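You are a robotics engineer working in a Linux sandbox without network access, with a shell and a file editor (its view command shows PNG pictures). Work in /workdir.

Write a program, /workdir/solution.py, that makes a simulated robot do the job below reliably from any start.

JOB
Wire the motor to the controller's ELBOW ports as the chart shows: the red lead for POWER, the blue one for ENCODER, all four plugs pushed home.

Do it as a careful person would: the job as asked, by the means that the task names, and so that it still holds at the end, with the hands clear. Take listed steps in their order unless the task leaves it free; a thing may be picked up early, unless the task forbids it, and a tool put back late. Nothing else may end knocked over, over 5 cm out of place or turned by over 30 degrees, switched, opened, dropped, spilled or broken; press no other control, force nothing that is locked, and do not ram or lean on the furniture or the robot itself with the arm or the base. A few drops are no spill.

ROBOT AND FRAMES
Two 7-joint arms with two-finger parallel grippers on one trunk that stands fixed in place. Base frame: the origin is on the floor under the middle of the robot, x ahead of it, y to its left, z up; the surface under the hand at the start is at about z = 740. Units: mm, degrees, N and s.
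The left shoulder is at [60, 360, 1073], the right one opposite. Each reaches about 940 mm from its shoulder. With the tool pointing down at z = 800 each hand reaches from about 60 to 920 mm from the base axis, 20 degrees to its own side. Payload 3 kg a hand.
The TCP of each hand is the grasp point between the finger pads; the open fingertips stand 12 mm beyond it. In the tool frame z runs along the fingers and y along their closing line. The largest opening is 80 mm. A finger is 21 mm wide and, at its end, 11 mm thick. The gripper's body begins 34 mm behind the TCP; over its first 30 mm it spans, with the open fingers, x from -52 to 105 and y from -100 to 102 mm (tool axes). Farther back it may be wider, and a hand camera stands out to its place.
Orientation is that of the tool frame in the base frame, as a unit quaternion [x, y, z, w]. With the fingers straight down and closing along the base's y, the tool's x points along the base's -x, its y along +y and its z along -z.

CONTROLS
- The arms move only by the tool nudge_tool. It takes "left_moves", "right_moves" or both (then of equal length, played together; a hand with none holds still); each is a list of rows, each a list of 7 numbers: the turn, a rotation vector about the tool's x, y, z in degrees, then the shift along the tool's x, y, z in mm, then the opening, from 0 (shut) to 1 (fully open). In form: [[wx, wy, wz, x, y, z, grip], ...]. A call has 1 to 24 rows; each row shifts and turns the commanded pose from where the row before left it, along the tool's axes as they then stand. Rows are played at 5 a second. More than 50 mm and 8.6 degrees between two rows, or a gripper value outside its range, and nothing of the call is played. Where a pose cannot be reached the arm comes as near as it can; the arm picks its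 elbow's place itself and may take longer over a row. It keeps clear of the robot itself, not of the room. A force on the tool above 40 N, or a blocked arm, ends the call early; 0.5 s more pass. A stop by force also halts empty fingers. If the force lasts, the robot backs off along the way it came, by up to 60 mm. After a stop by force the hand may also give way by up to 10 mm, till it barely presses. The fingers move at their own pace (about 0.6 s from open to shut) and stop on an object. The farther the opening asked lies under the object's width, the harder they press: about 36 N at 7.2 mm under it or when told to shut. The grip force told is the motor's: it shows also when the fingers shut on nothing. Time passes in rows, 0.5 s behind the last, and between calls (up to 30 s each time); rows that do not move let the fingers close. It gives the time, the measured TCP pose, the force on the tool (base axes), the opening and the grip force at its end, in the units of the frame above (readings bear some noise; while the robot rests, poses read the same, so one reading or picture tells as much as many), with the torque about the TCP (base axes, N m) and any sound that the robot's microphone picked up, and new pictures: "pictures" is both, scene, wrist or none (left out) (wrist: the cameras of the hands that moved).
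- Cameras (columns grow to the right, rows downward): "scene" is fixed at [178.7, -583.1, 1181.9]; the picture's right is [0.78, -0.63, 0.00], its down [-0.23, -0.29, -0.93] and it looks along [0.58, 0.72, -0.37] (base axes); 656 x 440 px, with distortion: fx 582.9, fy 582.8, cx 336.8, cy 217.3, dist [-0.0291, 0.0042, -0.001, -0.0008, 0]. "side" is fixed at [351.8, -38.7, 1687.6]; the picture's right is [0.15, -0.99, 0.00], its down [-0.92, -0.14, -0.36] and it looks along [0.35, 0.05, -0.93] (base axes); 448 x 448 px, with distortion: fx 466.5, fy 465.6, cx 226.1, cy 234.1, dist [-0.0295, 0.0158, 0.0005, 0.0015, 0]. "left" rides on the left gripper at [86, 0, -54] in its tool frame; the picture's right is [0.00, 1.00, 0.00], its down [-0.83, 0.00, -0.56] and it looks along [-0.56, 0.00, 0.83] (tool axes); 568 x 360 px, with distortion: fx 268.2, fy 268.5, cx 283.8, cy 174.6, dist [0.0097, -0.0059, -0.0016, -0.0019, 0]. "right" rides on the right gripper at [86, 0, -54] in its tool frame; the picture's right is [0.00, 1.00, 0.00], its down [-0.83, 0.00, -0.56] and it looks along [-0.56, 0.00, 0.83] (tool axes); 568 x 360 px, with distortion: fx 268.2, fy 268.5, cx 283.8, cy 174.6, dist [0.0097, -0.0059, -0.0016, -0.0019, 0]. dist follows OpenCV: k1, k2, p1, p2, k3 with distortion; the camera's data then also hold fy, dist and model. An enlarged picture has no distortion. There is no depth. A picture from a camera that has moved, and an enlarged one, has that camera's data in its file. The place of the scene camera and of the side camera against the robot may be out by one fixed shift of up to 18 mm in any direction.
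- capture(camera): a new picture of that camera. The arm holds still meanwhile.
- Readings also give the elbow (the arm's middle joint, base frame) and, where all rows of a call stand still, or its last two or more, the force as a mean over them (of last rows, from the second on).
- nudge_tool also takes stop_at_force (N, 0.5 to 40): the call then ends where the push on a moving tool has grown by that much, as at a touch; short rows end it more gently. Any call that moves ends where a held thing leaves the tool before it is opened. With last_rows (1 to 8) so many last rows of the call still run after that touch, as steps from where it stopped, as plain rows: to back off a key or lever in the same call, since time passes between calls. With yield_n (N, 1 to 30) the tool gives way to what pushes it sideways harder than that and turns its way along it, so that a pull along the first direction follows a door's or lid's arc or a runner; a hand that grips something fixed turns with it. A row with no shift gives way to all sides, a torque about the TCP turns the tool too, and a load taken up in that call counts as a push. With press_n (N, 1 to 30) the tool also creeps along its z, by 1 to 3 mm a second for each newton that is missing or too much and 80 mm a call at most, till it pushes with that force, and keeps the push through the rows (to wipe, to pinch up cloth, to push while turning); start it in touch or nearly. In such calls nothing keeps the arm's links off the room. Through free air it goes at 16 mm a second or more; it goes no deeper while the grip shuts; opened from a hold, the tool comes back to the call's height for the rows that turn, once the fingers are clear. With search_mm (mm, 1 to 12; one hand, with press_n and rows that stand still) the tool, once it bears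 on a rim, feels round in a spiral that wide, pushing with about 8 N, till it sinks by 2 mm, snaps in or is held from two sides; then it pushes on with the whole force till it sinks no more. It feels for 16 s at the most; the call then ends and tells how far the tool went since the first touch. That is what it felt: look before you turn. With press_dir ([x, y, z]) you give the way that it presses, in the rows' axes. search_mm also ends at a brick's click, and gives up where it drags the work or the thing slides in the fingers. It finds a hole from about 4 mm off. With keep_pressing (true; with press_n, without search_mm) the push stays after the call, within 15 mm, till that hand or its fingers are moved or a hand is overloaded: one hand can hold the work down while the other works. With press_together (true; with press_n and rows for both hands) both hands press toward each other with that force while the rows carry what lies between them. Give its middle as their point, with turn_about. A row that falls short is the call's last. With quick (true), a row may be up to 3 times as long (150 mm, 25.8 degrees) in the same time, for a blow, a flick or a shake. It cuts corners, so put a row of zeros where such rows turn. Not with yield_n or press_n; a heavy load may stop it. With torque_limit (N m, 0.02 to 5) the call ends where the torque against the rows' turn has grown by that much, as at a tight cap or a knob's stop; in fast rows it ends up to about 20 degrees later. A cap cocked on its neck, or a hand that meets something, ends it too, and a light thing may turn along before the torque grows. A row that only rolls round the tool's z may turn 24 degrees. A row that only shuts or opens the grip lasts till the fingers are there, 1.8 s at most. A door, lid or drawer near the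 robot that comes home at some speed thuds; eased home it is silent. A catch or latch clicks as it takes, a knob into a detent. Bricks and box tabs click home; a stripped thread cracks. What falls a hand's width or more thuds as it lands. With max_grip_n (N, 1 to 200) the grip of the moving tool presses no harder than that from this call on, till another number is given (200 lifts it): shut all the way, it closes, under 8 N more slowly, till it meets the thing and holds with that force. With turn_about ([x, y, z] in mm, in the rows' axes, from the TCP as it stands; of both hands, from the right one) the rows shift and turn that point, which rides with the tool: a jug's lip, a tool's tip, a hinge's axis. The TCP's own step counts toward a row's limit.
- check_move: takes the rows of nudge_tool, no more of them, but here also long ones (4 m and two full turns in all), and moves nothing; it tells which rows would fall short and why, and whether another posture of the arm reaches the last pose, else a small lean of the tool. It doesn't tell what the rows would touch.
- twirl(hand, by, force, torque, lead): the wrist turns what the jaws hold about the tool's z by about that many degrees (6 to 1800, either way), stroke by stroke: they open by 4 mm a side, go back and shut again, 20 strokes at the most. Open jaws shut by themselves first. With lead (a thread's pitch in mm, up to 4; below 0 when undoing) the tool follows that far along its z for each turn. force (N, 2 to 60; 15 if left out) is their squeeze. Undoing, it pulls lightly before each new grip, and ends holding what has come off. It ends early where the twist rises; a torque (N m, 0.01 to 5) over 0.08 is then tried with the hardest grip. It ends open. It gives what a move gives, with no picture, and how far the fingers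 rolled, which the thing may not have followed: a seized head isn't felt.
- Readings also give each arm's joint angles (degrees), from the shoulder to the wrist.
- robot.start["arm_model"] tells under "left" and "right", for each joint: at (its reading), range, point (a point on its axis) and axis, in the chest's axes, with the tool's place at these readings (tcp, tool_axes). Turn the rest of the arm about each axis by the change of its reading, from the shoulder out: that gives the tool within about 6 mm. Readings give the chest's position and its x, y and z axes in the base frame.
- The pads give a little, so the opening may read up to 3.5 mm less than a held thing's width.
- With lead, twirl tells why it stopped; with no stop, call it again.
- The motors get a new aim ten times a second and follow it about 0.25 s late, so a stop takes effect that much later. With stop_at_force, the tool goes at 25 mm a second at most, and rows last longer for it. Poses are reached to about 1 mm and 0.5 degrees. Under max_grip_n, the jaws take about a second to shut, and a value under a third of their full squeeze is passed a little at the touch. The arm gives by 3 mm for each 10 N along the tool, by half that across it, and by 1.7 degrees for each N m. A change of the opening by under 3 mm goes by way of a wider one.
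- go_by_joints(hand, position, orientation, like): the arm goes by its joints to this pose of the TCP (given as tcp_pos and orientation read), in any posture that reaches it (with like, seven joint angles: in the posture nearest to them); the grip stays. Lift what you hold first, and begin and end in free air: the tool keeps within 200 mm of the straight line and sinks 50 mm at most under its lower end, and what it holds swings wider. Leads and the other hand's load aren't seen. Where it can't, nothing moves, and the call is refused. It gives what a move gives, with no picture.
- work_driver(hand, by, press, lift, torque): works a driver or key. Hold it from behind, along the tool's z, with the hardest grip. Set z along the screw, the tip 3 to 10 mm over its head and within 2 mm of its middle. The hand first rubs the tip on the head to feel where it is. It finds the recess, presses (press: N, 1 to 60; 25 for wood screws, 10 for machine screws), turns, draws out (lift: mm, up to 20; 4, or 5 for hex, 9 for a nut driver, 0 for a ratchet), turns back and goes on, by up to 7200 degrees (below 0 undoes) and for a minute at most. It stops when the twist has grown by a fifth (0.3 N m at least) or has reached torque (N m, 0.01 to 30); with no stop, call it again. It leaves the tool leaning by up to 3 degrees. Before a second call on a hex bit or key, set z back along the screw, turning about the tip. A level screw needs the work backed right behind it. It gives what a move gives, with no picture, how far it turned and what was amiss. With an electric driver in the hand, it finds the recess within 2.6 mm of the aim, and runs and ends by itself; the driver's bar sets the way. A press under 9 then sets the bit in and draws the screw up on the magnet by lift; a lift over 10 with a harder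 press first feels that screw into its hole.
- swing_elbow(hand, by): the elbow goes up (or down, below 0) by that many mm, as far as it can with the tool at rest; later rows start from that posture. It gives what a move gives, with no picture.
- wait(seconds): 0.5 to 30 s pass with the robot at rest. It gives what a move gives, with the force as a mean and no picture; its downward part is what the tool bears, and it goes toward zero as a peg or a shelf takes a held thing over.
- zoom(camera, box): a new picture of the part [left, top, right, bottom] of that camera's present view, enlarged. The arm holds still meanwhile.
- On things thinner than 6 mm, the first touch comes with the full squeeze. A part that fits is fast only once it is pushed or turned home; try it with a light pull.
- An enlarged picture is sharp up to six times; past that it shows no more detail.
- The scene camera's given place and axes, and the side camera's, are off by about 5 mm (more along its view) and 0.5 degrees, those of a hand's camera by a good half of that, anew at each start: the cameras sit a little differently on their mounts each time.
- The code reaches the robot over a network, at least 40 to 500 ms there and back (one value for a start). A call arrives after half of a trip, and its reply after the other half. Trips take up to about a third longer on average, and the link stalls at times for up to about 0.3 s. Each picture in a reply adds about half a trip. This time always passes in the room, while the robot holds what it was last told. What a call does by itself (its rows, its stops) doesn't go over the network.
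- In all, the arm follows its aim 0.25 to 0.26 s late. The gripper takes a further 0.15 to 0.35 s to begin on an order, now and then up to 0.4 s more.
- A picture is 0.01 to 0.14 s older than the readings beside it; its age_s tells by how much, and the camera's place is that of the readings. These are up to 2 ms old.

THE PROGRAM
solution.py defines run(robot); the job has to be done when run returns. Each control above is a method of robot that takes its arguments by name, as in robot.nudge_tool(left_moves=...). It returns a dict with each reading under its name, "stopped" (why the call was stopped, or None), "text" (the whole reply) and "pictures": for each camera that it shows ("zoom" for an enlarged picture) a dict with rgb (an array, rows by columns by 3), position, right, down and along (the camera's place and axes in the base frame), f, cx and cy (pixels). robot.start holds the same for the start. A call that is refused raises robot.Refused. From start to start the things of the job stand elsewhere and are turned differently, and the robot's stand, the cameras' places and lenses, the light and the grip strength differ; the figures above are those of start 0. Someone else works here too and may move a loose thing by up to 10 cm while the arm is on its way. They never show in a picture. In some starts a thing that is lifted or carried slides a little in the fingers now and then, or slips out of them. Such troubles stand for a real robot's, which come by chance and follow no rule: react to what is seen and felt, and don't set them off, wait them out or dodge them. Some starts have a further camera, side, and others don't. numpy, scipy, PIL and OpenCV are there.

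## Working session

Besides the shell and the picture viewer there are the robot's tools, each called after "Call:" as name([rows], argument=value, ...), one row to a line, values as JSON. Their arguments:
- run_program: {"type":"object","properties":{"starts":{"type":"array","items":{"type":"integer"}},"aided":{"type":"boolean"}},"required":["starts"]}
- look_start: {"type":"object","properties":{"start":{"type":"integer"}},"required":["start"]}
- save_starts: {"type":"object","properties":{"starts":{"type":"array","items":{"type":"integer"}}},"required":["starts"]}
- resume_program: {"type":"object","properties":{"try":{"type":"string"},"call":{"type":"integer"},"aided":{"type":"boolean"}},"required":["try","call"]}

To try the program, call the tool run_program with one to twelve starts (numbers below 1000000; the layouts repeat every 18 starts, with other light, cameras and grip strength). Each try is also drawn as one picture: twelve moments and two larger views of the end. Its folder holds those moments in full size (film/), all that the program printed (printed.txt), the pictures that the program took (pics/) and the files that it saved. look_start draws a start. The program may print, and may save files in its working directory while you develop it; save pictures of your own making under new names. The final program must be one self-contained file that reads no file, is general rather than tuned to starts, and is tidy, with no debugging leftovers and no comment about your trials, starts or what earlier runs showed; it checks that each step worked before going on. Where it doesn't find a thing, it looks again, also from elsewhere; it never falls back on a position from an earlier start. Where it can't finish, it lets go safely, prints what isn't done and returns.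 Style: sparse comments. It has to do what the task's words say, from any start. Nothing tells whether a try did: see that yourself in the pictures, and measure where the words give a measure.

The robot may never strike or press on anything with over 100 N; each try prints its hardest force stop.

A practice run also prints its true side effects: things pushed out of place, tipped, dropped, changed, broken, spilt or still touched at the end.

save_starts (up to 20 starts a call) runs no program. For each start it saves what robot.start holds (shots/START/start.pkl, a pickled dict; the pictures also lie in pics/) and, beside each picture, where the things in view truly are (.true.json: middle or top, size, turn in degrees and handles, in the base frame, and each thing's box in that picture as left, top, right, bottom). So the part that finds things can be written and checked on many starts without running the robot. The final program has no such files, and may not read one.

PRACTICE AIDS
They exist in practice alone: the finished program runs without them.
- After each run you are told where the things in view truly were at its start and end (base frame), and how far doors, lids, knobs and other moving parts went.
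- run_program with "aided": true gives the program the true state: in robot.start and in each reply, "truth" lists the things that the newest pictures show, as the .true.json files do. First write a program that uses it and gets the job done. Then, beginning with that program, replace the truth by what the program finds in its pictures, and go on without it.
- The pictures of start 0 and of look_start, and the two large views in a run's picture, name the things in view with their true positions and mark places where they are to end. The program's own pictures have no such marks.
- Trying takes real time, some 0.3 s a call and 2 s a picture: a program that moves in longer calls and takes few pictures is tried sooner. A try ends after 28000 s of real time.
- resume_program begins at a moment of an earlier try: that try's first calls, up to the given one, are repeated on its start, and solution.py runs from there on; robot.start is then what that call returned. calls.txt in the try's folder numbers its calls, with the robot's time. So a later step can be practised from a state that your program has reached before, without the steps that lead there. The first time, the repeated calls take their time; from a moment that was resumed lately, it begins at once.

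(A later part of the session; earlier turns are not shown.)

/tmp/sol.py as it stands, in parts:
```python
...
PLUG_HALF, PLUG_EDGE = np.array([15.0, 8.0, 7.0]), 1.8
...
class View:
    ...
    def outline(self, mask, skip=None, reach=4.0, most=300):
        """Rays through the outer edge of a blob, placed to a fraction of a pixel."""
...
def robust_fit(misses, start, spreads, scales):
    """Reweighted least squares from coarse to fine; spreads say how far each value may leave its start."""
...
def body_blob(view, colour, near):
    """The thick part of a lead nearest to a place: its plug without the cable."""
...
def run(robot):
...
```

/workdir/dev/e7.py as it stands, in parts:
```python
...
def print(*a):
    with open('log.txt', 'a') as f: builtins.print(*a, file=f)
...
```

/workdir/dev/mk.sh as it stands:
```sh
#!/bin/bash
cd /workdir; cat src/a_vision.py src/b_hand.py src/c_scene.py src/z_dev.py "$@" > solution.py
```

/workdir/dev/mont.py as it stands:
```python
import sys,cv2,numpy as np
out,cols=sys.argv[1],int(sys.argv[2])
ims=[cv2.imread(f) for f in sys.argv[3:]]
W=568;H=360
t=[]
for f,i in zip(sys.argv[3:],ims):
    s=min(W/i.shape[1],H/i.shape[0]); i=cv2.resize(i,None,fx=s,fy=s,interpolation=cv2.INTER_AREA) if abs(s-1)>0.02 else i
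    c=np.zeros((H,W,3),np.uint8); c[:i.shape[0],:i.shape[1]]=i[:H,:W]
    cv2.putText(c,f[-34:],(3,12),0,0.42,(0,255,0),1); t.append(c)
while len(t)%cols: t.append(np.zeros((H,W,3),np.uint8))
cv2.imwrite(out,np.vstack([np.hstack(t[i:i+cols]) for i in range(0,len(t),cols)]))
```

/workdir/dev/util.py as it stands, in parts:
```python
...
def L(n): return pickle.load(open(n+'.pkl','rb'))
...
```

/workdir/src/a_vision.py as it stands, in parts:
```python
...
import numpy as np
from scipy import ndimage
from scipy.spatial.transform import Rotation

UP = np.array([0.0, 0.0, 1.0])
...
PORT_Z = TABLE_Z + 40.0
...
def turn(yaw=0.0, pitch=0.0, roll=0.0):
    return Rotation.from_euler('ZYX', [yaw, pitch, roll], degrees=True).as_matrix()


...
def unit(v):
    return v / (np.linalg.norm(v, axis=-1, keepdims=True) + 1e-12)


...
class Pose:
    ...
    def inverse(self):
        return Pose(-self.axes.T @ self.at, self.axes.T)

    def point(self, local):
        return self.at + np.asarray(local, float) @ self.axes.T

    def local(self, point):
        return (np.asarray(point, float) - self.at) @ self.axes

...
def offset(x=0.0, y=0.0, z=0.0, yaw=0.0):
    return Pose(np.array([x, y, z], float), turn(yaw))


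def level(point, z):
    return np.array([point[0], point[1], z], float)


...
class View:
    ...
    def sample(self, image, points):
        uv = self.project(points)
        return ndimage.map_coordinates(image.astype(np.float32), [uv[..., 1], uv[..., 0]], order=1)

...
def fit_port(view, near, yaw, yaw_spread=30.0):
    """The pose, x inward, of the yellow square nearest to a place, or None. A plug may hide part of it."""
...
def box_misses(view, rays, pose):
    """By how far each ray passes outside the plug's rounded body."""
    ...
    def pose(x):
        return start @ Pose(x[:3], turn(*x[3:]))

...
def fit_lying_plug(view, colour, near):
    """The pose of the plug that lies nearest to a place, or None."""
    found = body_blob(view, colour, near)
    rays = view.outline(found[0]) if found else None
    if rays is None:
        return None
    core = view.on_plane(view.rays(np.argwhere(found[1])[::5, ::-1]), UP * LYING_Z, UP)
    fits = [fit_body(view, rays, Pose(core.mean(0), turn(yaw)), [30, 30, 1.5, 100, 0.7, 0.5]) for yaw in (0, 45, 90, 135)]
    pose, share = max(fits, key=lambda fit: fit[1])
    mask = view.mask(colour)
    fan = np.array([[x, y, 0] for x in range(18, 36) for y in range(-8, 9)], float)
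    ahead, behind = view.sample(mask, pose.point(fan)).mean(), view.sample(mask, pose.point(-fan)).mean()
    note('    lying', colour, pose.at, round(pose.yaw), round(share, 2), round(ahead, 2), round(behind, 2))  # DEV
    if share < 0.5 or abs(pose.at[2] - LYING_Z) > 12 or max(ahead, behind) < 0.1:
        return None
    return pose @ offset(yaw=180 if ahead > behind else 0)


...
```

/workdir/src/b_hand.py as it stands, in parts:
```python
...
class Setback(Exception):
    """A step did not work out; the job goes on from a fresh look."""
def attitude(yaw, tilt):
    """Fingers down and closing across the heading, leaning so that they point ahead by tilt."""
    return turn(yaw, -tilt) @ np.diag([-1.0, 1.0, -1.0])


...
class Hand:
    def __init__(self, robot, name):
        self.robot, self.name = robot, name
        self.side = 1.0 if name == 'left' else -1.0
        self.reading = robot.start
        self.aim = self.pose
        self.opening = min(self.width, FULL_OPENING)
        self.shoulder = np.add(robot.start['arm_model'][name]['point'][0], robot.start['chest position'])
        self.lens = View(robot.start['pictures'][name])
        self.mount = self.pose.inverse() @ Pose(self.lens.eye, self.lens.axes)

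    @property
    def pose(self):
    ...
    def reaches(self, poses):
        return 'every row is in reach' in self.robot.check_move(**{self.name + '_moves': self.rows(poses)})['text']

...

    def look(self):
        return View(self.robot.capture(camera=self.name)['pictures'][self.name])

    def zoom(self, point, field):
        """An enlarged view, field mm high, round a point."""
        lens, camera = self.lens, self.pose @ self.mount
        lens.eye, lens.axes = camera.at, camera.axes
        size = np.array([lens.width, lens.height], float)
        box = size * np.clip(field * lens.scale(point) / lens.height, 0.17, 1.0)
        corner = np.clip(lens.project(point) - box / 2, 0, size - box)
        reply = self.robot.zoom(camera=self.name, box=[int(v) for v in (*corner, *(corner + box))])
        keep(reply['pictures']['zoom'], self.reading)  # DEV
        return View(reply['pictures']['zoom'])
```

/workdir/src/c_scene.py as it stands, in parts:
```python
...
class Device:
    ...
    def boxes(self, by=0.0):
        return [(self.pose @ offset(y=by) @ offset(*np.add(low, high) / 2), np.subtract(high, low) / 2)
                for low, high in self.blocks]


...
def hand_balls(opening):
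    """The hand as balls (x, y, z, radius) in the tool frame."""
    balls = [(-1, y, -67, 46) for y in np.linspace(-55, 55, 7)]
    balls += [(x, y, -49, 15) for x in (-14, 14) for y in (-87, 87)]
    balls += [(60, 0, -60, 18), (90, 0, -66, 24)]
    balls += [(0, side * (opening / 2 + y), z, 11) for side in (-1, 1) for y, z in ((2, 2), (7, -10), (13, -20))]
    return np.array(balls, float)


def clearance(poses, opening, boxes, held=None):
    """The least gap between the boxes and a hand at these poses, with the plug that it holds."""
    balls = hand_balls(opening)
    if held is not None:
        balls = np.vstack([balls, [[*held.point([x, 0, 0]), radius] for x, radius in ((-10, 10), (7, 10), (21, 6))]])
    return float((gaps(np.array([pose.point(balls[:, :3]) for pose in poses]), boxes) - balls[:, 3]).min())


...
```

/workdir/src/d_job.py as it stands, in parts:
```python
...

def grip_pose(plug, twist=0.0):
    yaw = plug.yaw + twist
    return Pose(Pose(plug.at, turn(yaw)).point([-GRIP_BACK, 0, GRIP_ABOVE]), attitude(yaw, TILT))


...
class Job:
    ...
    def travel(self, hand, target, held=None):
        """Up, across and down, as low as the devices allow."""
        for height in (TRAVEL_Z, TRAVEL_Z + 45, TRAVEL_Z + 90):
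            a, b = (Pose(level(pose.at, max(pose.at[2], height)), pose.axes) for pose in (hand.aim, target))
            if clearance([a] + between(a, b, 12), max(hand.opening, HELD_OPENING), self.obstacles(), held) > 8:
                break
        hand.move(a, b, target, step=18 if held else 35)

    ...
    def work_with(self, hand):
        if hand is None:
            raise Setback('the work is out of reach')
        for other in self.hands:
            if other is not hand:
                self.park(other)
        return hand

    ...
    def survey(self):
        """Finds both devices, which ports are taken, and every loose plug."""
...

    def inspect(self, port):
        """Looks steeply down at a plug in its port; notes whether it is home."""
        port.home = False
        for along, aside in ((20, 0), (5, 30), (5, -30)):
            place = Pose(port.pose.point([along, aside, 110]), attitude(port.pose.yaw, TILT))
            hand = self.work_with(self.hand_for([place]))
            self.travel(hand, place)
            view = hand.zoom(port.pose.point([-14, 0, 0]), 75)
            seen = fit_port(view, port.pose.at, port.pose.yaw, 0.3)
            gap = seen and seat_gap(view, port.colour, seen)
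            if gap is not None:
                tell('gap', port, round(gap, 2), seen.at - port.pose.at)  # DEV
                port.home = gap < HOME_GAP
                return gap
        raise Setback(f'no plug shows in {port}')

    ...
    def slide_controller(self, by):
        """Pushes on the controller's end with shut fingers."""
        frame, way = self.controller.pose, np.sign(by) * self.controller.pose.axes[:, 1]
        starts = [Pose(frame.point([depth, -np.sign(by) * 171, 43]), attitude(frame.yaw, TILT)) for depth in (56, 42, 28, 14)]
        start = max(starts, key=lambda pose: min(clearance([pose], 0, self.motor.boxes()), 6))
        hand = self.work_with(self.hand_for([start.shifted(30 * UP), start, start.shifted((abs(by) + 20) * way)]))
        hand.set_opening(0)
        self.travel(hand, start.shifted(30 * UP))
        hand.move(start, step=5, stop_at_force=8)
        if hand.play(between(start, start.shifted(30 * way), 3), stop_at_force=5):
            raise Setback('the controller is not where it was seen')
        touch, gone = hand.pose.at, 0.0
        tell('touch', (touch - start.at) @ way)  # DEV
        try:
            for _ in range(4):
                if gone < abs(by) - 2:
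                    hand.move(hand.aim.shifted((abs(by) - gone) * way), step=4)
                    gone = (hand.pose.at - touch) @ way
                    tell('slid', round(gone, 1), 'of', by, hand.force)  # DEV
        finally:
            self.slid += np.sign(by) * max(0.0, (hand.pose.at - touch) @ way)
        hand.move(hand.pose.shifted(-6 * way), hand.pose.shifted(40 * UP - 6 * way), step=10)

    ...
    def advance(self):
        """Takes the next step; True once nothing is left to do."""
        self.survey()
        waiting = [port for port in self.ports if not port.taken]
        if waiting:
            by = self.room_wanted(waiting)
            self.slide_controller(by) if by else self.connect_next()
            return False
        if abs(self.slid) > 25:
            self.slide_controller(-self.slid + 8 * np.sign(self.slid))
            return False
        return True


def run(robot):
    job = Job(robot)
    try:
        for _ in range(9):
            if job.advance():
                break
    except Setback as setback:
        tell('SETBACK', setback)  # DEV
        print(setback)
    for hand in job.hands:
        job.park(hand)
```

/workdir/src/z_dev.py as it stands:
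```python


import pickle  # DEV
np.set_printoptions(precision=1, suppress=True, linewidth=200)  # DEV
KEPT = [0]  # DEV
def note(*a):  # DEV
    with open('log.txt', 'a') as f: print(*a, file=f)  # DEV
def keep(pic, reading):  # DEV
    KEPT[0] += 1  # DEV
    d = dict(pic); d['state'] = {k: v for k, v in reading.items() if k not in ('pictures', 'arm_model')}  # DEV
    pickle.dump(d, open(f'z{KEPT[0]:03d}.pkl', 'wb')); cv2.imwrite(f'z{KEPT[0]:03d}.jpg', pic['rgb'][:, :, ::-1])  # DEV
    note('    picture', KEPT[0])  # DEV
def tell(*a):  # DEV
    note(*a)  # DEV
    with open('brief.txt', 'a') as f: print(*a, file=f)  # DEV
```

```bash
cd /workdir && python3 - <<'EOF'
def sub(f,*pairs):
    s=open(f).read()
    for a,b in pairs:
        assert s.count(a)==1,(f,a,s.count(a))
        s=s.replace(a,b)
    open(f,'w').write(s)
open('dev/ed.py','w').write('''def sub(f,*pairs):
    s=open(f).read()
    for a,b in pairs:
        assert s.count(a)==1,(f,a,s.count(a))
        s=s.replace(a,b)
    open(f,'w').write(s)
def cut(f,a,b,new):
    s=open(f).read(); i=s.index(a); j=s.index(b,i+1) if b else len(s)
    open(f,'w').write(s[:i]+new+s[j:])
''')
sub('src/a_vision.py',
("""    fan = np.array([[x, y, 0] for x in range(18, 36) for y in range(-8, 9)], float)
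    ahead, behind = view.sample(mask, pose.point(fan)).mean(), view.sample(mask, pose.point(-fan)).mean()
""","""    fan = np.array([[x, y, 0] for x in range(18, 46) for y in range(-10, 11)], float)
    ahead, behind = (np.mean(view.sample(mask, points) * (box_misses(view, unit(points - view.eye), pose) > 1.5))
                     for points in (pose.point(fan), pose.point(-fan)))
"""),
("max(ahead, behind) < 0.1:","max(ahead, behind) < 0.04:"))
sub('src/b_hand.py',
("""        self.mount = self.pose.inverse() @ Pose(self.lens.eye, self.lens.axes)
""","""        self.mount = self.pose.inverse() @ Pose(self.lens.eye, self.lens.axes)
        self.mount_error = None
"""),
("""    def look(self):
        return View(self.robot.capture(camera=self.name)['pictures'][self.name])
""","""    def view_of(self, picture):
        view, camera = View(picture), self.pose @ self.mount
        true = camera @ (self.mount_error or offset()) @ camera.inverse() @ Pose(view.eye, view.axes)
        view.eye, view.axes = true.at, true.axes
        return view

    def look(self):
        return self.view_of(self.robot.capture(camera=self.name)['pictures'][self.name])
"""),
("""        keep(reply['pictures']['zoom'], self.reading)  # DEV
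        return View(reply['pictures']['zoom'])
""","""        keep(reply['pictures']['zoom'], self.reading, self.view_of(reply['pictures']['zoom']))  # DEV
        return self.view_of(reply['pictures']['zoom'])
"""))
sub('src/z_dev.py',("def keep(pic, reading):","def keep(pic, reading, view):"),("    d = dict(pic); d['state']","    d = dict(pic); d.update(position=view.eye, right=view.axes[:, 0], down=view.axes[:, 1], along=view.axes[:, 2]); d['state']"))
sub('src/c_scene.py',
("""    balls += [(0, side * (opening / 2 + y), z, 11) for side in (-1, 1) for y, z in ((2, 2), (7, -10), (13, -20))]
""","""    balls += [(0, side * (opening / 2 + y), z, 11) for side in (-1, 1) for y, z in ((2, 3), (10, -7), (17, -17))]
"""))
open('src/c_scene.py','a').write('''

def fit_mount_error(sights, near):
    """How a camera really sits, from (camera pose, port as seen from it) pairs; None if they disagree."""
    def misses(x):
        parts = []
        for camera, seen in sights:
            miss, line = (camera @ Pose(x[:3], turn(*x[3:6]))).local(x[6:]) - seen, unit(seen)
            parts += [*(miss - (miss @ line) * line) / 0.2, miss @ line / (0.004 * np.linalg.norm(seen))]
        return np.array(parts)

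    start, spreads = np.r_[np.zeros(6), level(near, PORT_Z)], np.array([4, 4, 4, 0.4, 0.4, 0.4, 30, 30, 0.3])
    x = least_squares(lambda x: np.r_[misses(x), (x - start) / spreads], start).x
    tell('mount', x[:3], x[3:6] * 10, x[6:], len(sights), np.round(misses(x), 1).reshape(-1, 4)[:, 3], round(np.abs(misses(x)).max(), 1))  # DEV
    return Pose(x[:3], turn(*x[3:6])) if np.abs(misses(x)).max() < 4 else None
''')
sub('src/a_vision.py',("from scipy import ndimage\n","from scipy import ndimage\nfrom scipy.optimize import least_squares\n"))
sub('src/d_job.py',
("""

def grip_pose""","""CALIBRATION_VIEWS = [(-210, 0, 150, 0, 20), (-60, 70, 90, 0, 5), (-50, 0, 70, 40, 22), (-40, 0, 70, 0, 22),
                     (-50, 0, 70, -40, 22), (-60, -70, 90, 0, 36)]


def grip_pose"""),
("""    def inspect(self, port):""","""    def calibrate(self, hand):
        \"\"\"Looks at the nearest port from several sides to learn how the hand's camera sits.\"\"\"
        self.work_with(hand)
        port, sights = min(self.ports, key=lambda port: np.linalg.norm(port.pose.at - hand.shoulder)).pose, []
        for *at, yaw, tilt in CALIBRATION_VIEWS:
            place = port @ Pose(np.array(at, float), attitude(yaw, tilt))
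            if hand.reaches([place]):
                self.travel(hand, place)
                seen, camera = fit_port(hand.zoom(port.at, 55), port.at, port.yaw, 1), hand.pose @ hand.mount
                sights += [(camera, camera.local(seen.at))] if seen else []
        hand.mount_error = fit_mount_error(sights, port.at) if len(sights) >= 4 else None
        if hand.mount_error is None:
            raise Setback(f"the {hand.name} hand's views of a port do not agree")

    def inspect(self, port):"""),
("""        self.survey()
        waiting""","""        self.survey()
        unknown = [hand for hand in self.hands if hand.mount_error is None]
        if unknown:
            for hand in unknown:
                self.calibrate(hand)
            return False
        waiting"""),
("* 171, 43]","* 179, 43]"),("(56, 42, 28, 14)","(56, 44, 32, 20, 10)"),("min(clearance([pose], 0, self.motor.boxes()), 6)","min(clearance([pose], 0, self.motor.boxes()), 5)"),
("range(9)","range(11)"))
EOF
dev/mk.sh src/d_job.py
```

```text
(no output)
```

Call:
run_program(starts=[1,9,3])

```text
start 1: the program ran to its end; ended at 321 s after 325 calls; force stops 0; side effects: none; picture: runs/014_start1/film.png
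truly, at the start (base frame, mm): red lead middle [585.0, -48.0, 743.0]; red plug middle [647.0, 182.0, 747.0], turned -77.0 degrees; red plug middle [740.0, -228.0, 747.0], turned -77.0 degrees; blue lead middle [593.0, -7.0, 743.0]; blue plug middle [642.0, 113.0, 747.0], turned -77.0 degrees; blue plug middle [690.0, -91.0, 747.0], turned -77.0 degrees; elbow motor middle [845.0, -111.0, 796.0], turned -89.0 degrees; black arm controller middle [833.0, 160.0, 783.0], turned -89.0 degrees
truly, at the end (base frame, mm): red lead middle [638.0, 47.0, 754.0]; red plug middle [756.0, 232.0, 780.0], turned -89.0 degrees; red plug middle [770.0, -137.0, 780.0], turned -89.0 degrees; blue lead middle [683.0, -4.0, 766.0]; blue plug middle [762.0, 84.0, 780.0], turned -89.0 degrees; blue plug middle [771.0, -87.0, 780.0], turned -89.0 degrees

start 9: the program crashed; ended at 289 s after 242 calls; force stops 0; side effects: none; picture: runs/014_start9/film.png
truly, at the start (base frame, mm): red lead middle [586.0, 38.0, 743.0]; red plug middle [717.0, 236.0, 747.0], turned -95.0 degrees; red plug middle [679.0, -182.0, 747.0], turned -95.0 degrees; blue lead middle [605.0, 103.0, 743.0]; blue plug middle [712.0, 173.0, 747.0], turned -113.0 degrees; blue plug middle [636.0, -23.0, 747.0], turned -111.0 degrees; elbow motor middle [851.0, -182.0, 796.0], turned -103.0 degrees
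truly, at the end (base frame, mm): red lead middle [572.0, 38.0, 743.0]; red plug middle [681.0, 225.0, 747.0], turned -106.0 degrees; red plug middle [679.0, -182.0, 747.0], turned -95.0 degrees; blue lead middle [677.0, -230.0, 761.0]; blue plug middle [672.0, -94.0, 782.0], turned -53.0 degrees; blue plug middle [781.0, -275.0, 748.0], turned -19.0 degrees; elbow motor middle [852.0, -183.0, 796.0], turned -103.0 degrees
the plug did not go into the motor's ENCODER port
Traceback (most recent call last):
  File "solution.py", line 907, in run
    job.park(hand)
    ~~~~~~~~^^^^^^
  File "solution.py", line 593, in park
    self.travel(hand, place)
    ~~~~~~~~~~~^^^^^^^^^^^^^
  File "solution.py", line 588, in travel
    hand.move(a, b, target, step=18 if held else 35)
    ~~~~~~~~~^^^^^^^^^^^^^^^^^^^^^^^^^^^^^^^^^^^^^^^
  File "solution.py", line 393, in move
    raise Setback(f'the {self.name} hand was stopped: {self.reading["stopped"]}')
<run_path>.Setback: the right hand was stopped: stopped in row 15 (right hand): the held thing left the tool; the commanded pose is now the measured one

start 3: the program ran to its end; ended at 488 s after 398 calls; force stops 0; side effects: none; picture: runs/014_start3/film.png
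truly, at the start (base frame, mm): red lead middle [564.0, -2.0, 743.0]; red plug middle [660.0, 215.0, 747.0], turned -86.0 degrees; red plug middle [690.0, -204.0, 747.0], turned -86.0 degrees; blue lead middle [620.0, -50.0, 743.0]; blue plug middle [657.0, 74.0, 747.0], turned -71.0 degrees; blue plug middle [726.0, -124.0, 747.0], turned -71.0 degrees; black arm controller middle [805.0, 143.0, 783.0], turned -89.0 degrees
truly, at the end (base frame, mm): red lead middle [637.0, 91.0, 753.0]; red plug middle [731.0, 228.0, 780.0], turned -90.0 degrees; red plug middle [800.0, -99.0, 779.0], turned -111.0 degrees; blue lead middle [695.0, 4.0, 760.0]; blue plug middle [733.0, 80.0, 780.0], turned -91.0 degrees; blue plug middle [819.0, -53.0, 780.0], turned -110.0 degrees
```

```bash
cd /workdir && grep -v '^  red\|^  blue' runs/014_start1/brief.txt | cut -c1-420; echo; grep -v '^  red\|^  blue' runs/014_start9/brief.txt | cut -c1-420
```

```text
controller [835.7 161.6 780. ] 1.3 False False
motor [ 840.4 -111.8  780. ] 1.2 False False
mount [-2.1  1.4 -5. ] [ 0.6 -0.   1.1] [771.8 232.1 780. ] 6 [ 1.2  0.9 -0.2  0.7  0.3 -0. ] 1.4
mount [ 0.1  1.4 -1.1] [-1.2 -1.1 -3.5] [ 784.4 -137.9  780.1] 6 [ 1.7  1.6  0.1  0.8  0.3 -0. ] 1.7
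controller [832.  159.5 780. ] 1.3 False False
motor [ 842.2 -112.1  780. ] 1.3 False False
room 14.3
CONNECT the motor's ENCODER port right
  held [  4.7  -0.2 -11.5] 12.7 0.1 15.1 32.4 [-0.3 -0.1 -0.3]
  lying [ 7.7  0.  -8.9]
  port [ 1.6  0.4 -0.1] 0.8 20
  held [  4.6  -0.7 -11.8] 12.0 0.1 15.0 32.3 [0.7 0.6 0. ]
  push -3.6/-0(0.2,-0.0|0,-0) -2.3/1 -1.6/0 -0.2/0(-0.4,-0.5|1,0) 1.2/0 2.5/0 3.4/3(0.2,-0.5|1,-1) 3.6/3 5.2/4 5.6/3(0.1,-0.5|1,-2) 6.6/3 7.1/6 8.0/8(0.4,-0.4|-1,-1) 8.4/9 10.0/9 10.8/9(0.5,-0.4|0,-1) 11.8/8 12.8/9 13.1/11(0.5,-0.5|-0,-0) 13.2/14 13.3/20 13.6/22(1.1,-0.3|-3,3)
gap the motor's ENCODER port 0.12 [1.8 0.9 1. ]
controller [831.9 159.5 780. ] 1.1 False False
motor [ 842.  -111.9  780. ] 1.2 False True
room 50.4
CONNECT the controller's ENCODER port left
  held [ 6.3  0.  -9.5] -1.6 0.2 15.3 32.3 [0.4 0.2 0.6]
  lying [ 7.8  0.  -9. ]
  port [ 1.3 -2.1  0. ] -0.2 20
  held [ 6.1 -0.3 -8.9] -2.0 -0.0 15.3 31.8 [0.  0.4 0. ]
  push -4.1/-0(-0.1,-0.3|-0,0) -2.7/-0 -2.6/-0 -1.3/-1(-0.2,0.1|0,-0) 0.1/0 0.9/-0 2.4/1(0.2,-0.0|1,0) 3.0/2 4.0/1 4.7/2(0.2,0.2|-1,1) 6.1/3 7.3/3 8.5/4(-0.2,0.2|-1,0) 9.1/9 9.2/9 9.8/11(-0.2,0.3|0,1) 11.3/9 12.7/9 14.1/10(-0.2,0.3|-0,2) 14.1/13 14.2/16 14.2/19(-0.2,0.4|0,2) 15.2/20
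gap the controller's ENCODER port 0.45 [ 2.8 -2.6  0.5]
controller [831.9 159.2 780. ] 1.4 False True
motor [ 842.  -111.4  780. ] 1.4 False True
room 50.1
CONNECT the motor's POWER port right
  held [ 7.  -0.3 -9.4] -1.9 0.3 15.3 32.0 [ 0.1  0.  -0.1]
  lying [ 8.5  0.  -9.5]
  port [ 1.7  0.4 -0.1] 0.4 20
  held [ 6.9 -0.2 -9.6] -2.1 0.4 15.3 31.9 [-0.6  0.2 -0.4]
  push -3.9/-0(-0.3,0.5|-1,-1) -2.9/-0 -2.0/-0 -0.3/1(-0.5,-0.4|1,-0) 0.5/0 2.1/2 3.0/3(0.3,-0.2|-1,0) 4.2/3 4.8/5 5.0/8(0.3,-0.2|-1,-0) 6.0/9 6.4/10 8.3/8(0.3,-0.3|-1,-1) 9.2/9 10.9/10 10.9/11(0.4,-0.3|-2,0) 10.9/16 10.9/20 11.0/27(0.5,-0.4|-3,6)
gap the motor's POWER port 0.43 [1.5 0.5 1.1]
controller [832.  159.5 780. ] 1.4 False True
motor [ 841.2 -111.7  780. ] 1.2 True True
room 193.0
CONNECT the controller's POWER port left
  held [  5.6   0.  -10. ] -1.3 0.1 14.9 31.9 [-0.7  0.8  0. ]
  lying [ 7.5  0.  -9.7]
  port [ 1.5  2.1 -0.1] -0.2 20
  held [  5.9  -0.3 -10.7] -1.5 0.0 14.9 32.0 [ 0.2 -0.3 -0.9]
  push -4.6/0(-0.1,-0.0|-1,-0) -3.1/-0 -1.8/0 -1.2/-0(0.5,-0.7|1,0) 0.5/1 1.4/-0 2.2/1(-0.3,-0.4|0,-3) 3.3/0 3.9/3 5.1/4(-0.3,-0.8|1,-3) 5.5/7 6.2/8 6.9/10(-0.5,-0.9|2,-0) 8.1/9 9.1/9 10.6/10(-0.4,-0.8|0,-2) 11.6/13
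gap the controller's POWER port 0.56 [1.8 1.7 0.8]
controller [831.8 159.3 780. ] 1.4 True True
motor [ 841.4 -111.6  780. ] 1.3 True True

motor [ 855.6 -182.   780. ] -13.8 False False
controller [826.3  67.6 780. ] 0.2 False False
mount [-0.8 -1.  -2. ] [2.9 0.7 4.6] [764.9 139.9 780. ] 6 [1.4 0.9 0.2 0.9 0.5 0.3] 1.7
mount [-0.8 -2.7 -3.7] [-0.4  1.   2.3] [ 786.9 -192.2  780.1] 6 [ 1.   0.6 -0.5  0.7  0.2 -0.4] 1.3
motor [ 850.  -181.7  780. ] -13.5 False False
controller [821.8  66.6 780. ] -0.3 False False
room -21.3
touch 7.262476910308268
slid 56.5 of 68.0 [ -5.1 -19.2  -0.4]
slid 69.7 of 68.0 [ -2.5 -15.4  -1.8]
controller [830.4 131.8 780. ] -5.3 False False
motor [ 849.6 -181.7  780. ] -13.5 False False
room 16.7
CONNECT the controller's ENCODER port left
  held [  5.   -0.3 -11.6] 11.5 0.1 15.2 20.7 [0.3 0.8 0.1]
  lying [ 8.  0. -9.]
  port [ 2.  -1.8  0.1] -0.2 20
  held [  4.2   0.  -11.4] 11.4 0.1 15.2 20.4 [-0.6 -0.1 -0.4]
  push -3.8/-0(0.2,-0.5|-0,-0) -3.4/0 -2.1/0 0.1/-1(0.5,0.4|0,-0) 1.2/-0 2.5/1 3.0/2(0.1,-0.2|1,-1) 3.5/3 3.9/3 6.4/2(0.1,-0.3|0,-4) 7.4/4 7.9/6 8.2/8(-0.0,-0.2|1,0) 9.0/9 9.3/12 12.3/9(-0.1,-0.5|2,1) 13.2/9 13.6/10 13.7/15(-0.3,-0.3|3,2) 16.3/12
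gap the controller's ENCODER port 0.43 [ 4.5 -3.3  1.1]
controller [832.2 131.4 780. ] -4.7 False True
motor [ 850.1 -181.8  780. ] -13.3 False False
room 16.4
CONNECT the motor's ENCODER port right
  held [ 5.9  0.4 -8.4] -0.9 0.0 15.3 21.0 [ 0.5 -0.3 -0.4]
  lying [ 7.4  0.  -9.1]
  port [0.9 0.2 0.1] 0.9 20
  held [  4.5   0.1 -12.5] 20.4 -0.0 15.3 21.0 [ 0.   0.3 -0.9]
  push -4.9/0(-0.7,0.1|1,-0) -3.4/0 -2.3/1 -1.2/0(-0.7,-0.3|-0,1) -0.5/2 -0.5/6 -0.3/10(0.2,-1.0|-1,-1) -0.2/13
  port [0.8 0.3 0.1] 0.7 20
  held [  4.7   0.  -12.5] 20.4 0.0 15.3 20.8 [0.  0.3 0.4]
  push -3.9/0(0.1,0.0|-0,-0) -3.0/0 -1.7/-0 -0.3/-1(0.3,0.2|0,-0) -0.2/2 -0.1/9 -0.0/11(0.8,-0.1|-1,1) -0.1/13
  port [ 1.   0.2 -0.1] 0.8 20
  held [  4.9  -0.1 -12.5] 20.5 0.0 15.2 21.7 [-0.3  0.4 -0.7]
  push -4.5/-0(0.5,0.1|-0,-0) -3.4/-1 -1.7/-0 -0.4/0(-0.2,-0.1|0,-1) -0.2/5 -0.1/8 -0.1/11(0.3,-0.5|-1,2) -0.2/13 -0.2/18
  port [ 1.   0.4 -0. ] 0.8 20
  held [  4.6   0.4 -12.9] 20.5 0.0 15.2 21.4 [-1.  -0.9  0. ]
  push -3.9/0(0.2,-0.2|-0,-0) -3.0/-1 -1.5/0 -0.5/3(-0.1,-0.3|-0,-0) -0.4/4 -0.3/8 -0.4/11(0.6,-0.3|-1,0) -0.4/13
SETBACK the plug did not go into the motor's ENCODER port
```

View /workdir/runs/014_start3/film.png

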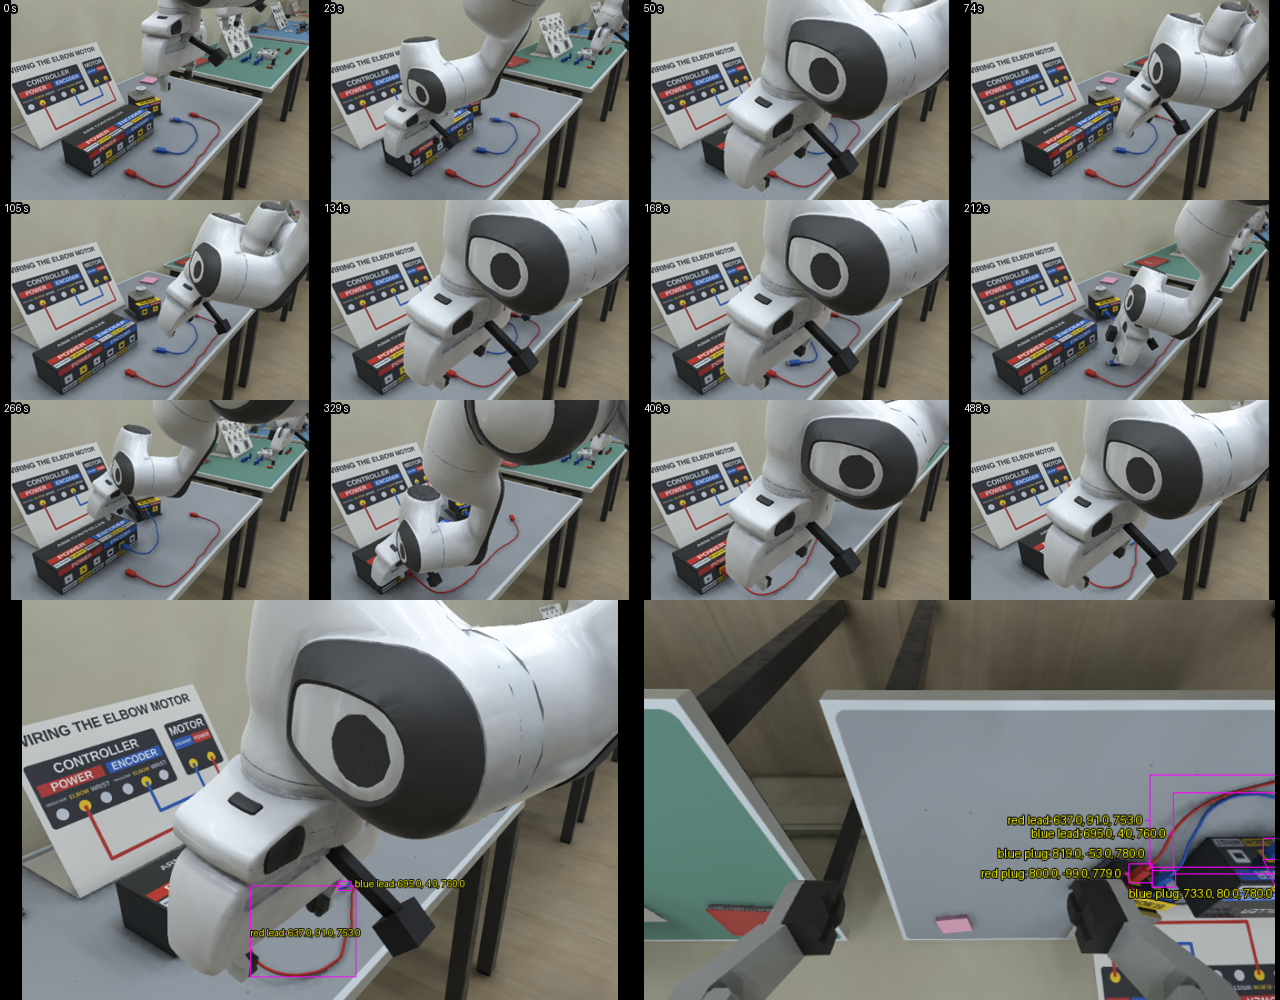

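```bash
cd /workdir && for s in 1 9 3; do grep -B2 '^  held' runs/014_start$s/log.txt | grep -v '^--' | paste - - - | awk -v s=$s '{print s,$0}' | cut -c1-110 | head -8; done > /tmp/h.txt; cat /tmp/h.txt; python3 - <<'EOF'
import subprocess
f=[]
for l in open('/tmp/h.txt'):
    p=l.split(); f.append(f'/workdir/runs/014_start{p[0]}/z{int(p[2]):03d}.jpg')
subprocess.run(['python3','/workdir/dev/mont.py','/workdir/v/m.png','3']+[f[i] for i in (0,1,2,8,10,11)])
EOF
```

```text
1     picture 31	    held share 0.59	  held [  4.7  -0.2 -11.5] 12.7 0.1 15.1 32.4 [-0.3 -0.1 -0.3]
1     picture 33	    held share 0.72	  held [  4.6  -0.7 -11.8] 12.0 0.1 15.0 32.3 [0.7 0.6 0. ]
1     picture 44	    held share 0.64	  held [ 6.3  0.  -9.5] -1.6 0.2 15.3 32.3 [0.4 0.2 0.6]
1     picture 46	    held share 0.58	  held [ 6.1 -0.3 -8.9] -2.0 -0.0 15.3 31.8 [0.  0.4 0. ]
1     picture 56	    held share 0.65	  held [ 7.  -0.3 -9.4] -1.9 0.3 15.3 32.0 [ 0.1  0.  -0.1]
1     picture 58	    held share 0.68	  held [ 6.9 -0.2 -9.6] -2.1 0.4 15.3 31.9 [-0.6  0.2 -0.4]
1     picture 68	    held share 0.63	  held [  5.6   0.  -10. ] -1.3 0.1 14.9 31.9 [-0.7  0.8  0. ]
1     picture 70	    held share 0.74	  held [  5.9  -0.3 -10.7] -1.5 0.0 14.9 32.0 [ 0.2 -0.3 -0.9]
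9     picture 45	    held share 0.59	  held [  5.   -0.3 -11.6] 11.5 0.1 15.2 20.7 [0.3 0.8 0.1]
9     picture 47	    held share 0.69	  held [  4.2   0.  -11.4] 11.4 0.1 15.2 20.4 [-0.6 -0.1 -0.4]
9     picture 60	    held share 0.62	  held [ 5.9  0.4 -8.4] -0.9 0.0 15.3 21.0 [ 0.5 -0.3 -0.4]
9     picture 62	    held share 0.71	  held [  4.5   0.1 -12.5] 20.4 -0.0 15.3 21.0 [ 0.   0.3 -0.9]
9     picture 64	    held share 0.71	  held [  4.7   0.  -12.5] 20.4 0.0 15.3 20.8 [0.  0.3 0.4]
9     picture 66	    held share 0.73	  held [  4.9  -0.1 -12.5] 20.5 0.0 15.2 21.7 [-0.3  0.4 -0.7]
9     picture 68	    held share 0.69	  held [  4.6   0.4 -12.9] 20.5 0.0 15.2 21.4 [-1.  -0.9  0. ]
3     picture 43	    held share 0.71	  held [ 6.2 -0.2 -8.5] -1.6 -0.2 15.3 38.1 [-0.3  0.3  0.1]
3     picture 45	    held share 0.72	  held [ 6.4  0.1 -8.9] -1.9 -0.1 15.3 37.5 [-0.6 -0.4  0. ]
3     picture 58	    held share 0.69	  held [ 6.8  0.1 -9. ] -1.9 0.1 15.1 37.8 [0.4 0.3 0.4]
3     picture 61	    held share 0.76	  held [ 7.2 -0.1 -9.1] -2.2 0.2 15.1 37.8 [0.7 0.6 0. ]
3     picture 74	    held share 0.62	  held [ 6.4 -0.5 -9.5] -3.3 0.1 15.0 37.8 [0.  0.1 0.1]
3     picture 76	    held share 0.77	  held [ 7.2 -0.6 -9.7] -1.7 0.3 15.0 37.8 [-0.5  0.5 -0.3]
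3     picture 92	    held share 0.59	  held [ 6.1  0.2 -8.9] -2.7 0.2 15.0 37.8 [ 0.4  0.  -0.1]
3     picture 94	    held share 0.71	  held [ 6.4  0.  -9.3] -7.3 0.2 14.9 38.0 [ 0.2 -0.5  0.3]
```

View /workdir/v/m.png

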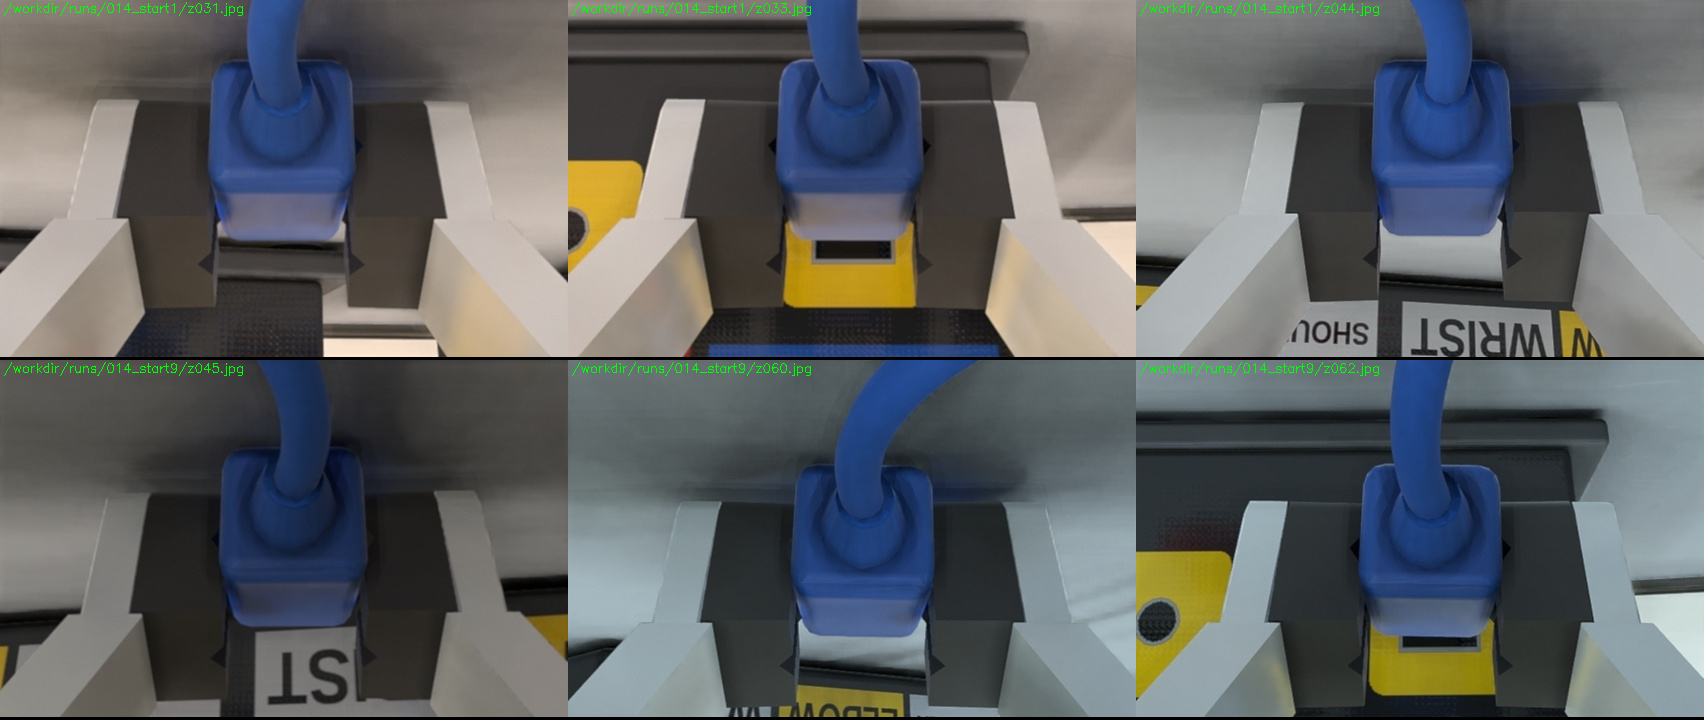

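```bash
cd /workdir && cp solution.py /tmp/sol.py && cat > dev/held.py <<'EOF'
from util import *
import sys,glob,re; sys.path.insert(0,'/tmp')
from sol import *
def helds(pat):
    out=[]
    for d in sorted(glob.glob('/workdir/runs/'+pat)):
        n=None; col=None
        for l in open(d+'/log.txt'):
            if l.startswith('    picture'): n=int(l.split()[1])
            if l.startswith('CONNECT'): col='red' if 'POWER' in l else 'blue'; h=l.split()[-1]
            if l.startswith('    held share'):
                p=L(f'{d}/z{n:03d}'); s=p['state']
                out.append((d[-11:]+f' {n}',col,View(p),Pose(np.array(s[h+'_tcp_pos']),Rotation.from_quat(s[h+'_orientation']).as_matrix())))
    return out
R0=attitude(0,22); H0=Pose(R0.T@[8,0,-9.2],R0.T)
if __name__=='__main__':
    ims=[]
    for name,col,v,T in helds('014_*'):
        pts=T.point([[9,s*y,z] for s in (-1,1) for y in (11,12,13) for z in (-4,-2,0,2,4,6)])
        w=np.array([np.median(v.sample(v.rgb[...,k],pts)) for k in range(3)])
        x=np.log((v.rgb+6)/(w+6))
        c=x[...,2]-x[...,:2].max(2) if col=='blue' else x[...,0]-x[...,1]-np.maximum(x[...,1]-x[...,2],0)*0.5
        a=v.rgb[90:290,200:370,::-1].astype('u1').copy(); b=cv2.applyColorMap(np.clip(c[90:290,200:370]/0.4*255,0,255).astype('u1'),cv2.COLORMAP_JET)
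        ims.append(np.vstack([a[::-1],b[::-1]])[::1])
    while len(ims)%8: ims.append(ims[0]*0)
    cv2.imwrite('/workdir/v/m.png',np.vstack([np.hstack(ims[k:k+8]) for k in range(0,len(ims),8)]))
EOF
./py dev/held.py
```

```text
(no output)
```

View /workdir/v/m.png

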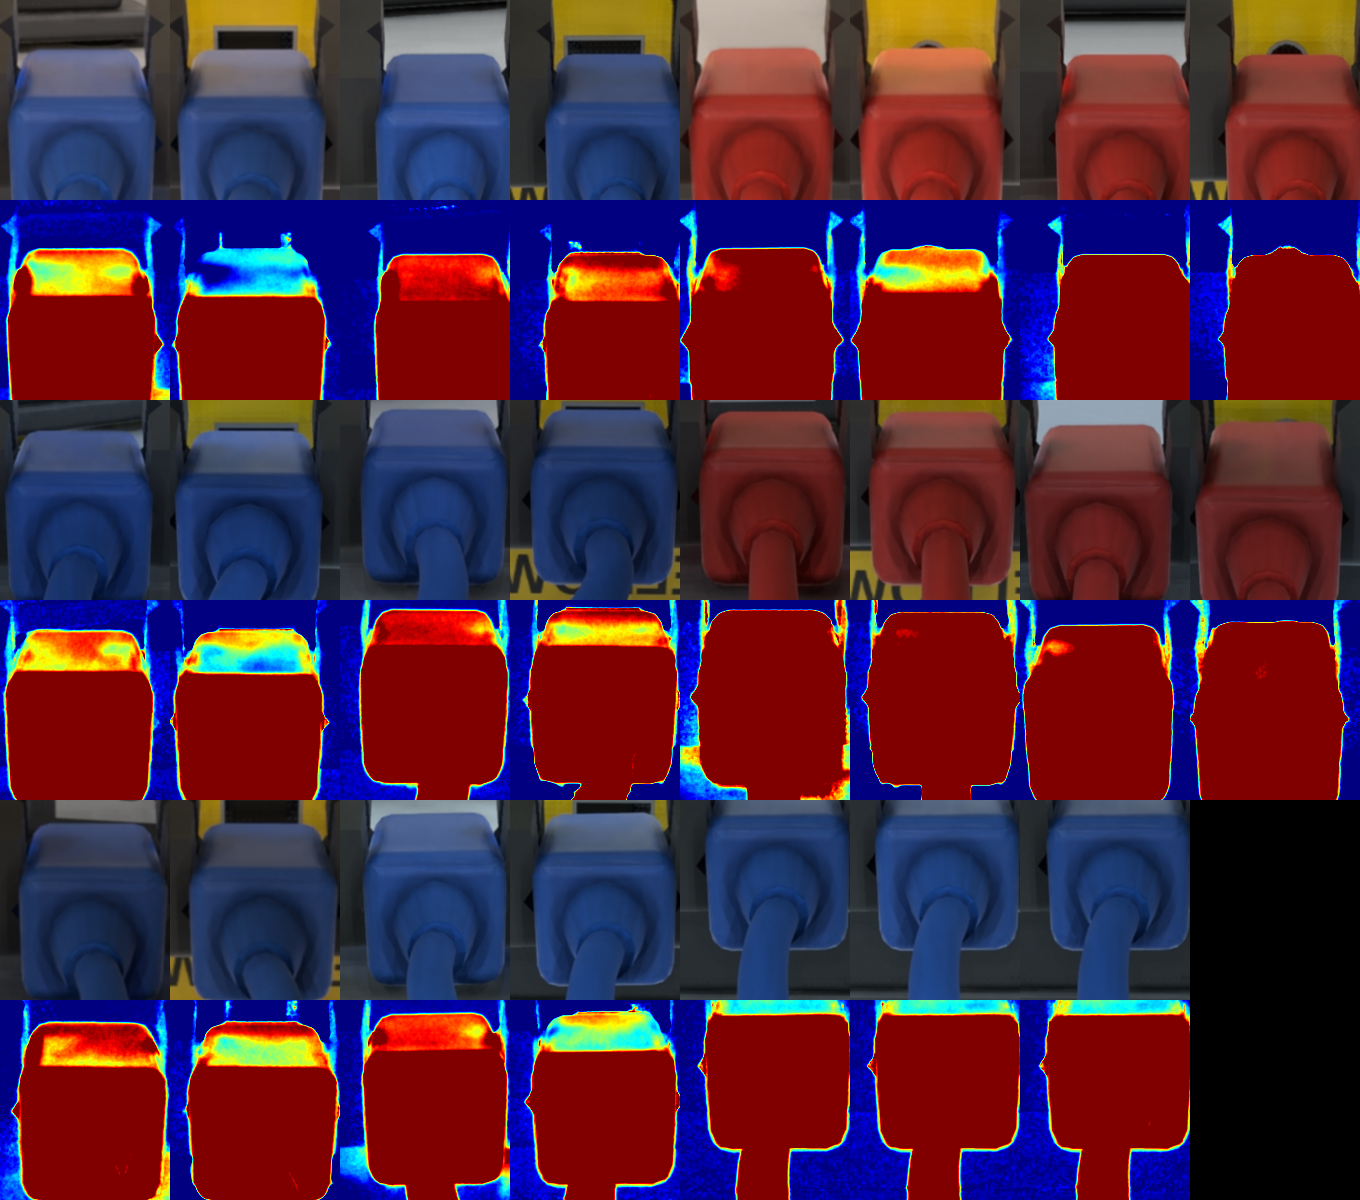

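```bash
cd /workdir && cat > /tmp/t.py <<'EOF'
from held import *
import sol
np.set_printoptions(precision=2)
rows=[]
for d in sorted(glob.glob('/workdir/runs/014_*')):
    n=None; cal=0; lines=open(d+'/log.txt').read().split('\n')
    for l in lines:
        if l.startswith('mount'): cal+=1
        if l.startswith('    picture'): n=int(l.split()[1])
        if l.startswith('    lying') and cal>=2:
            col=l.split()[1]; near=np.array(l[l.index('[')+1:l.index(']')].split(),float); yaw=float(l[l.index(']')+1:].split()[0])
            v=View(L(f'{d}/z{n:03d}')); rays=v.outline(body_blob(v,col,near)[0])
            def m(x):
                sol.PLUG_HALF[:]=x[3:6]
                return box_misses(v,rays,Pose(np.r_[x[:2],740+x[5]],turn(x[2])))
            x=robust_fit(m,[*near[:2],yaw,15,8,7],[9,9,9,1,1,1],(1,.3,.12))
            rows.append([np.linalg.norm(near-v.eye),np.degrees(np.arcsin(unit(v.eye-near)[2])),*x[3:],np.mean(abs(m(x))<.2),near[2],col=='red'])
rows=np.array(rows)
for lo,hi in ((0,140),(140,190),(190,500)):
  for c in (0,1):
    r=rows[(rows[:,0]>lo)&(rows[:,0]<hi)&(rows[:,-1]==c)]; print(len(r),np.median(r,0),r[:,2:5].std(0))
EOF
./py /tmp/t.py
```

```text
6 [122.59  24.37  15.25   7.48   7.39   0.68 745.7    0.  ] [0.47 0.17 0.34]
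4 [121.87  25.45  15.28   7.76   6.97   0.78 745.8    1.  ] [0.23 0.12 0.37]
6 [151.54  43.61  14.06   7.38   9.41   0.74 744.6    0.  ] [0.07 0.02 0.22]
4 [150.56  44.15  13.97   7.41   9.64   0.74 744.95   1.  ] [0.12 0.03 0.08]
13 [325.95  39.13  14.64   7.68   7.27   0.78 744.4    0.  ] [0.16 0.05 0.09]
22 [337.38  38.74  14.6    7.62   7.3    0.74 742.8    1.  ] [0.12 0.09 0.58]
```

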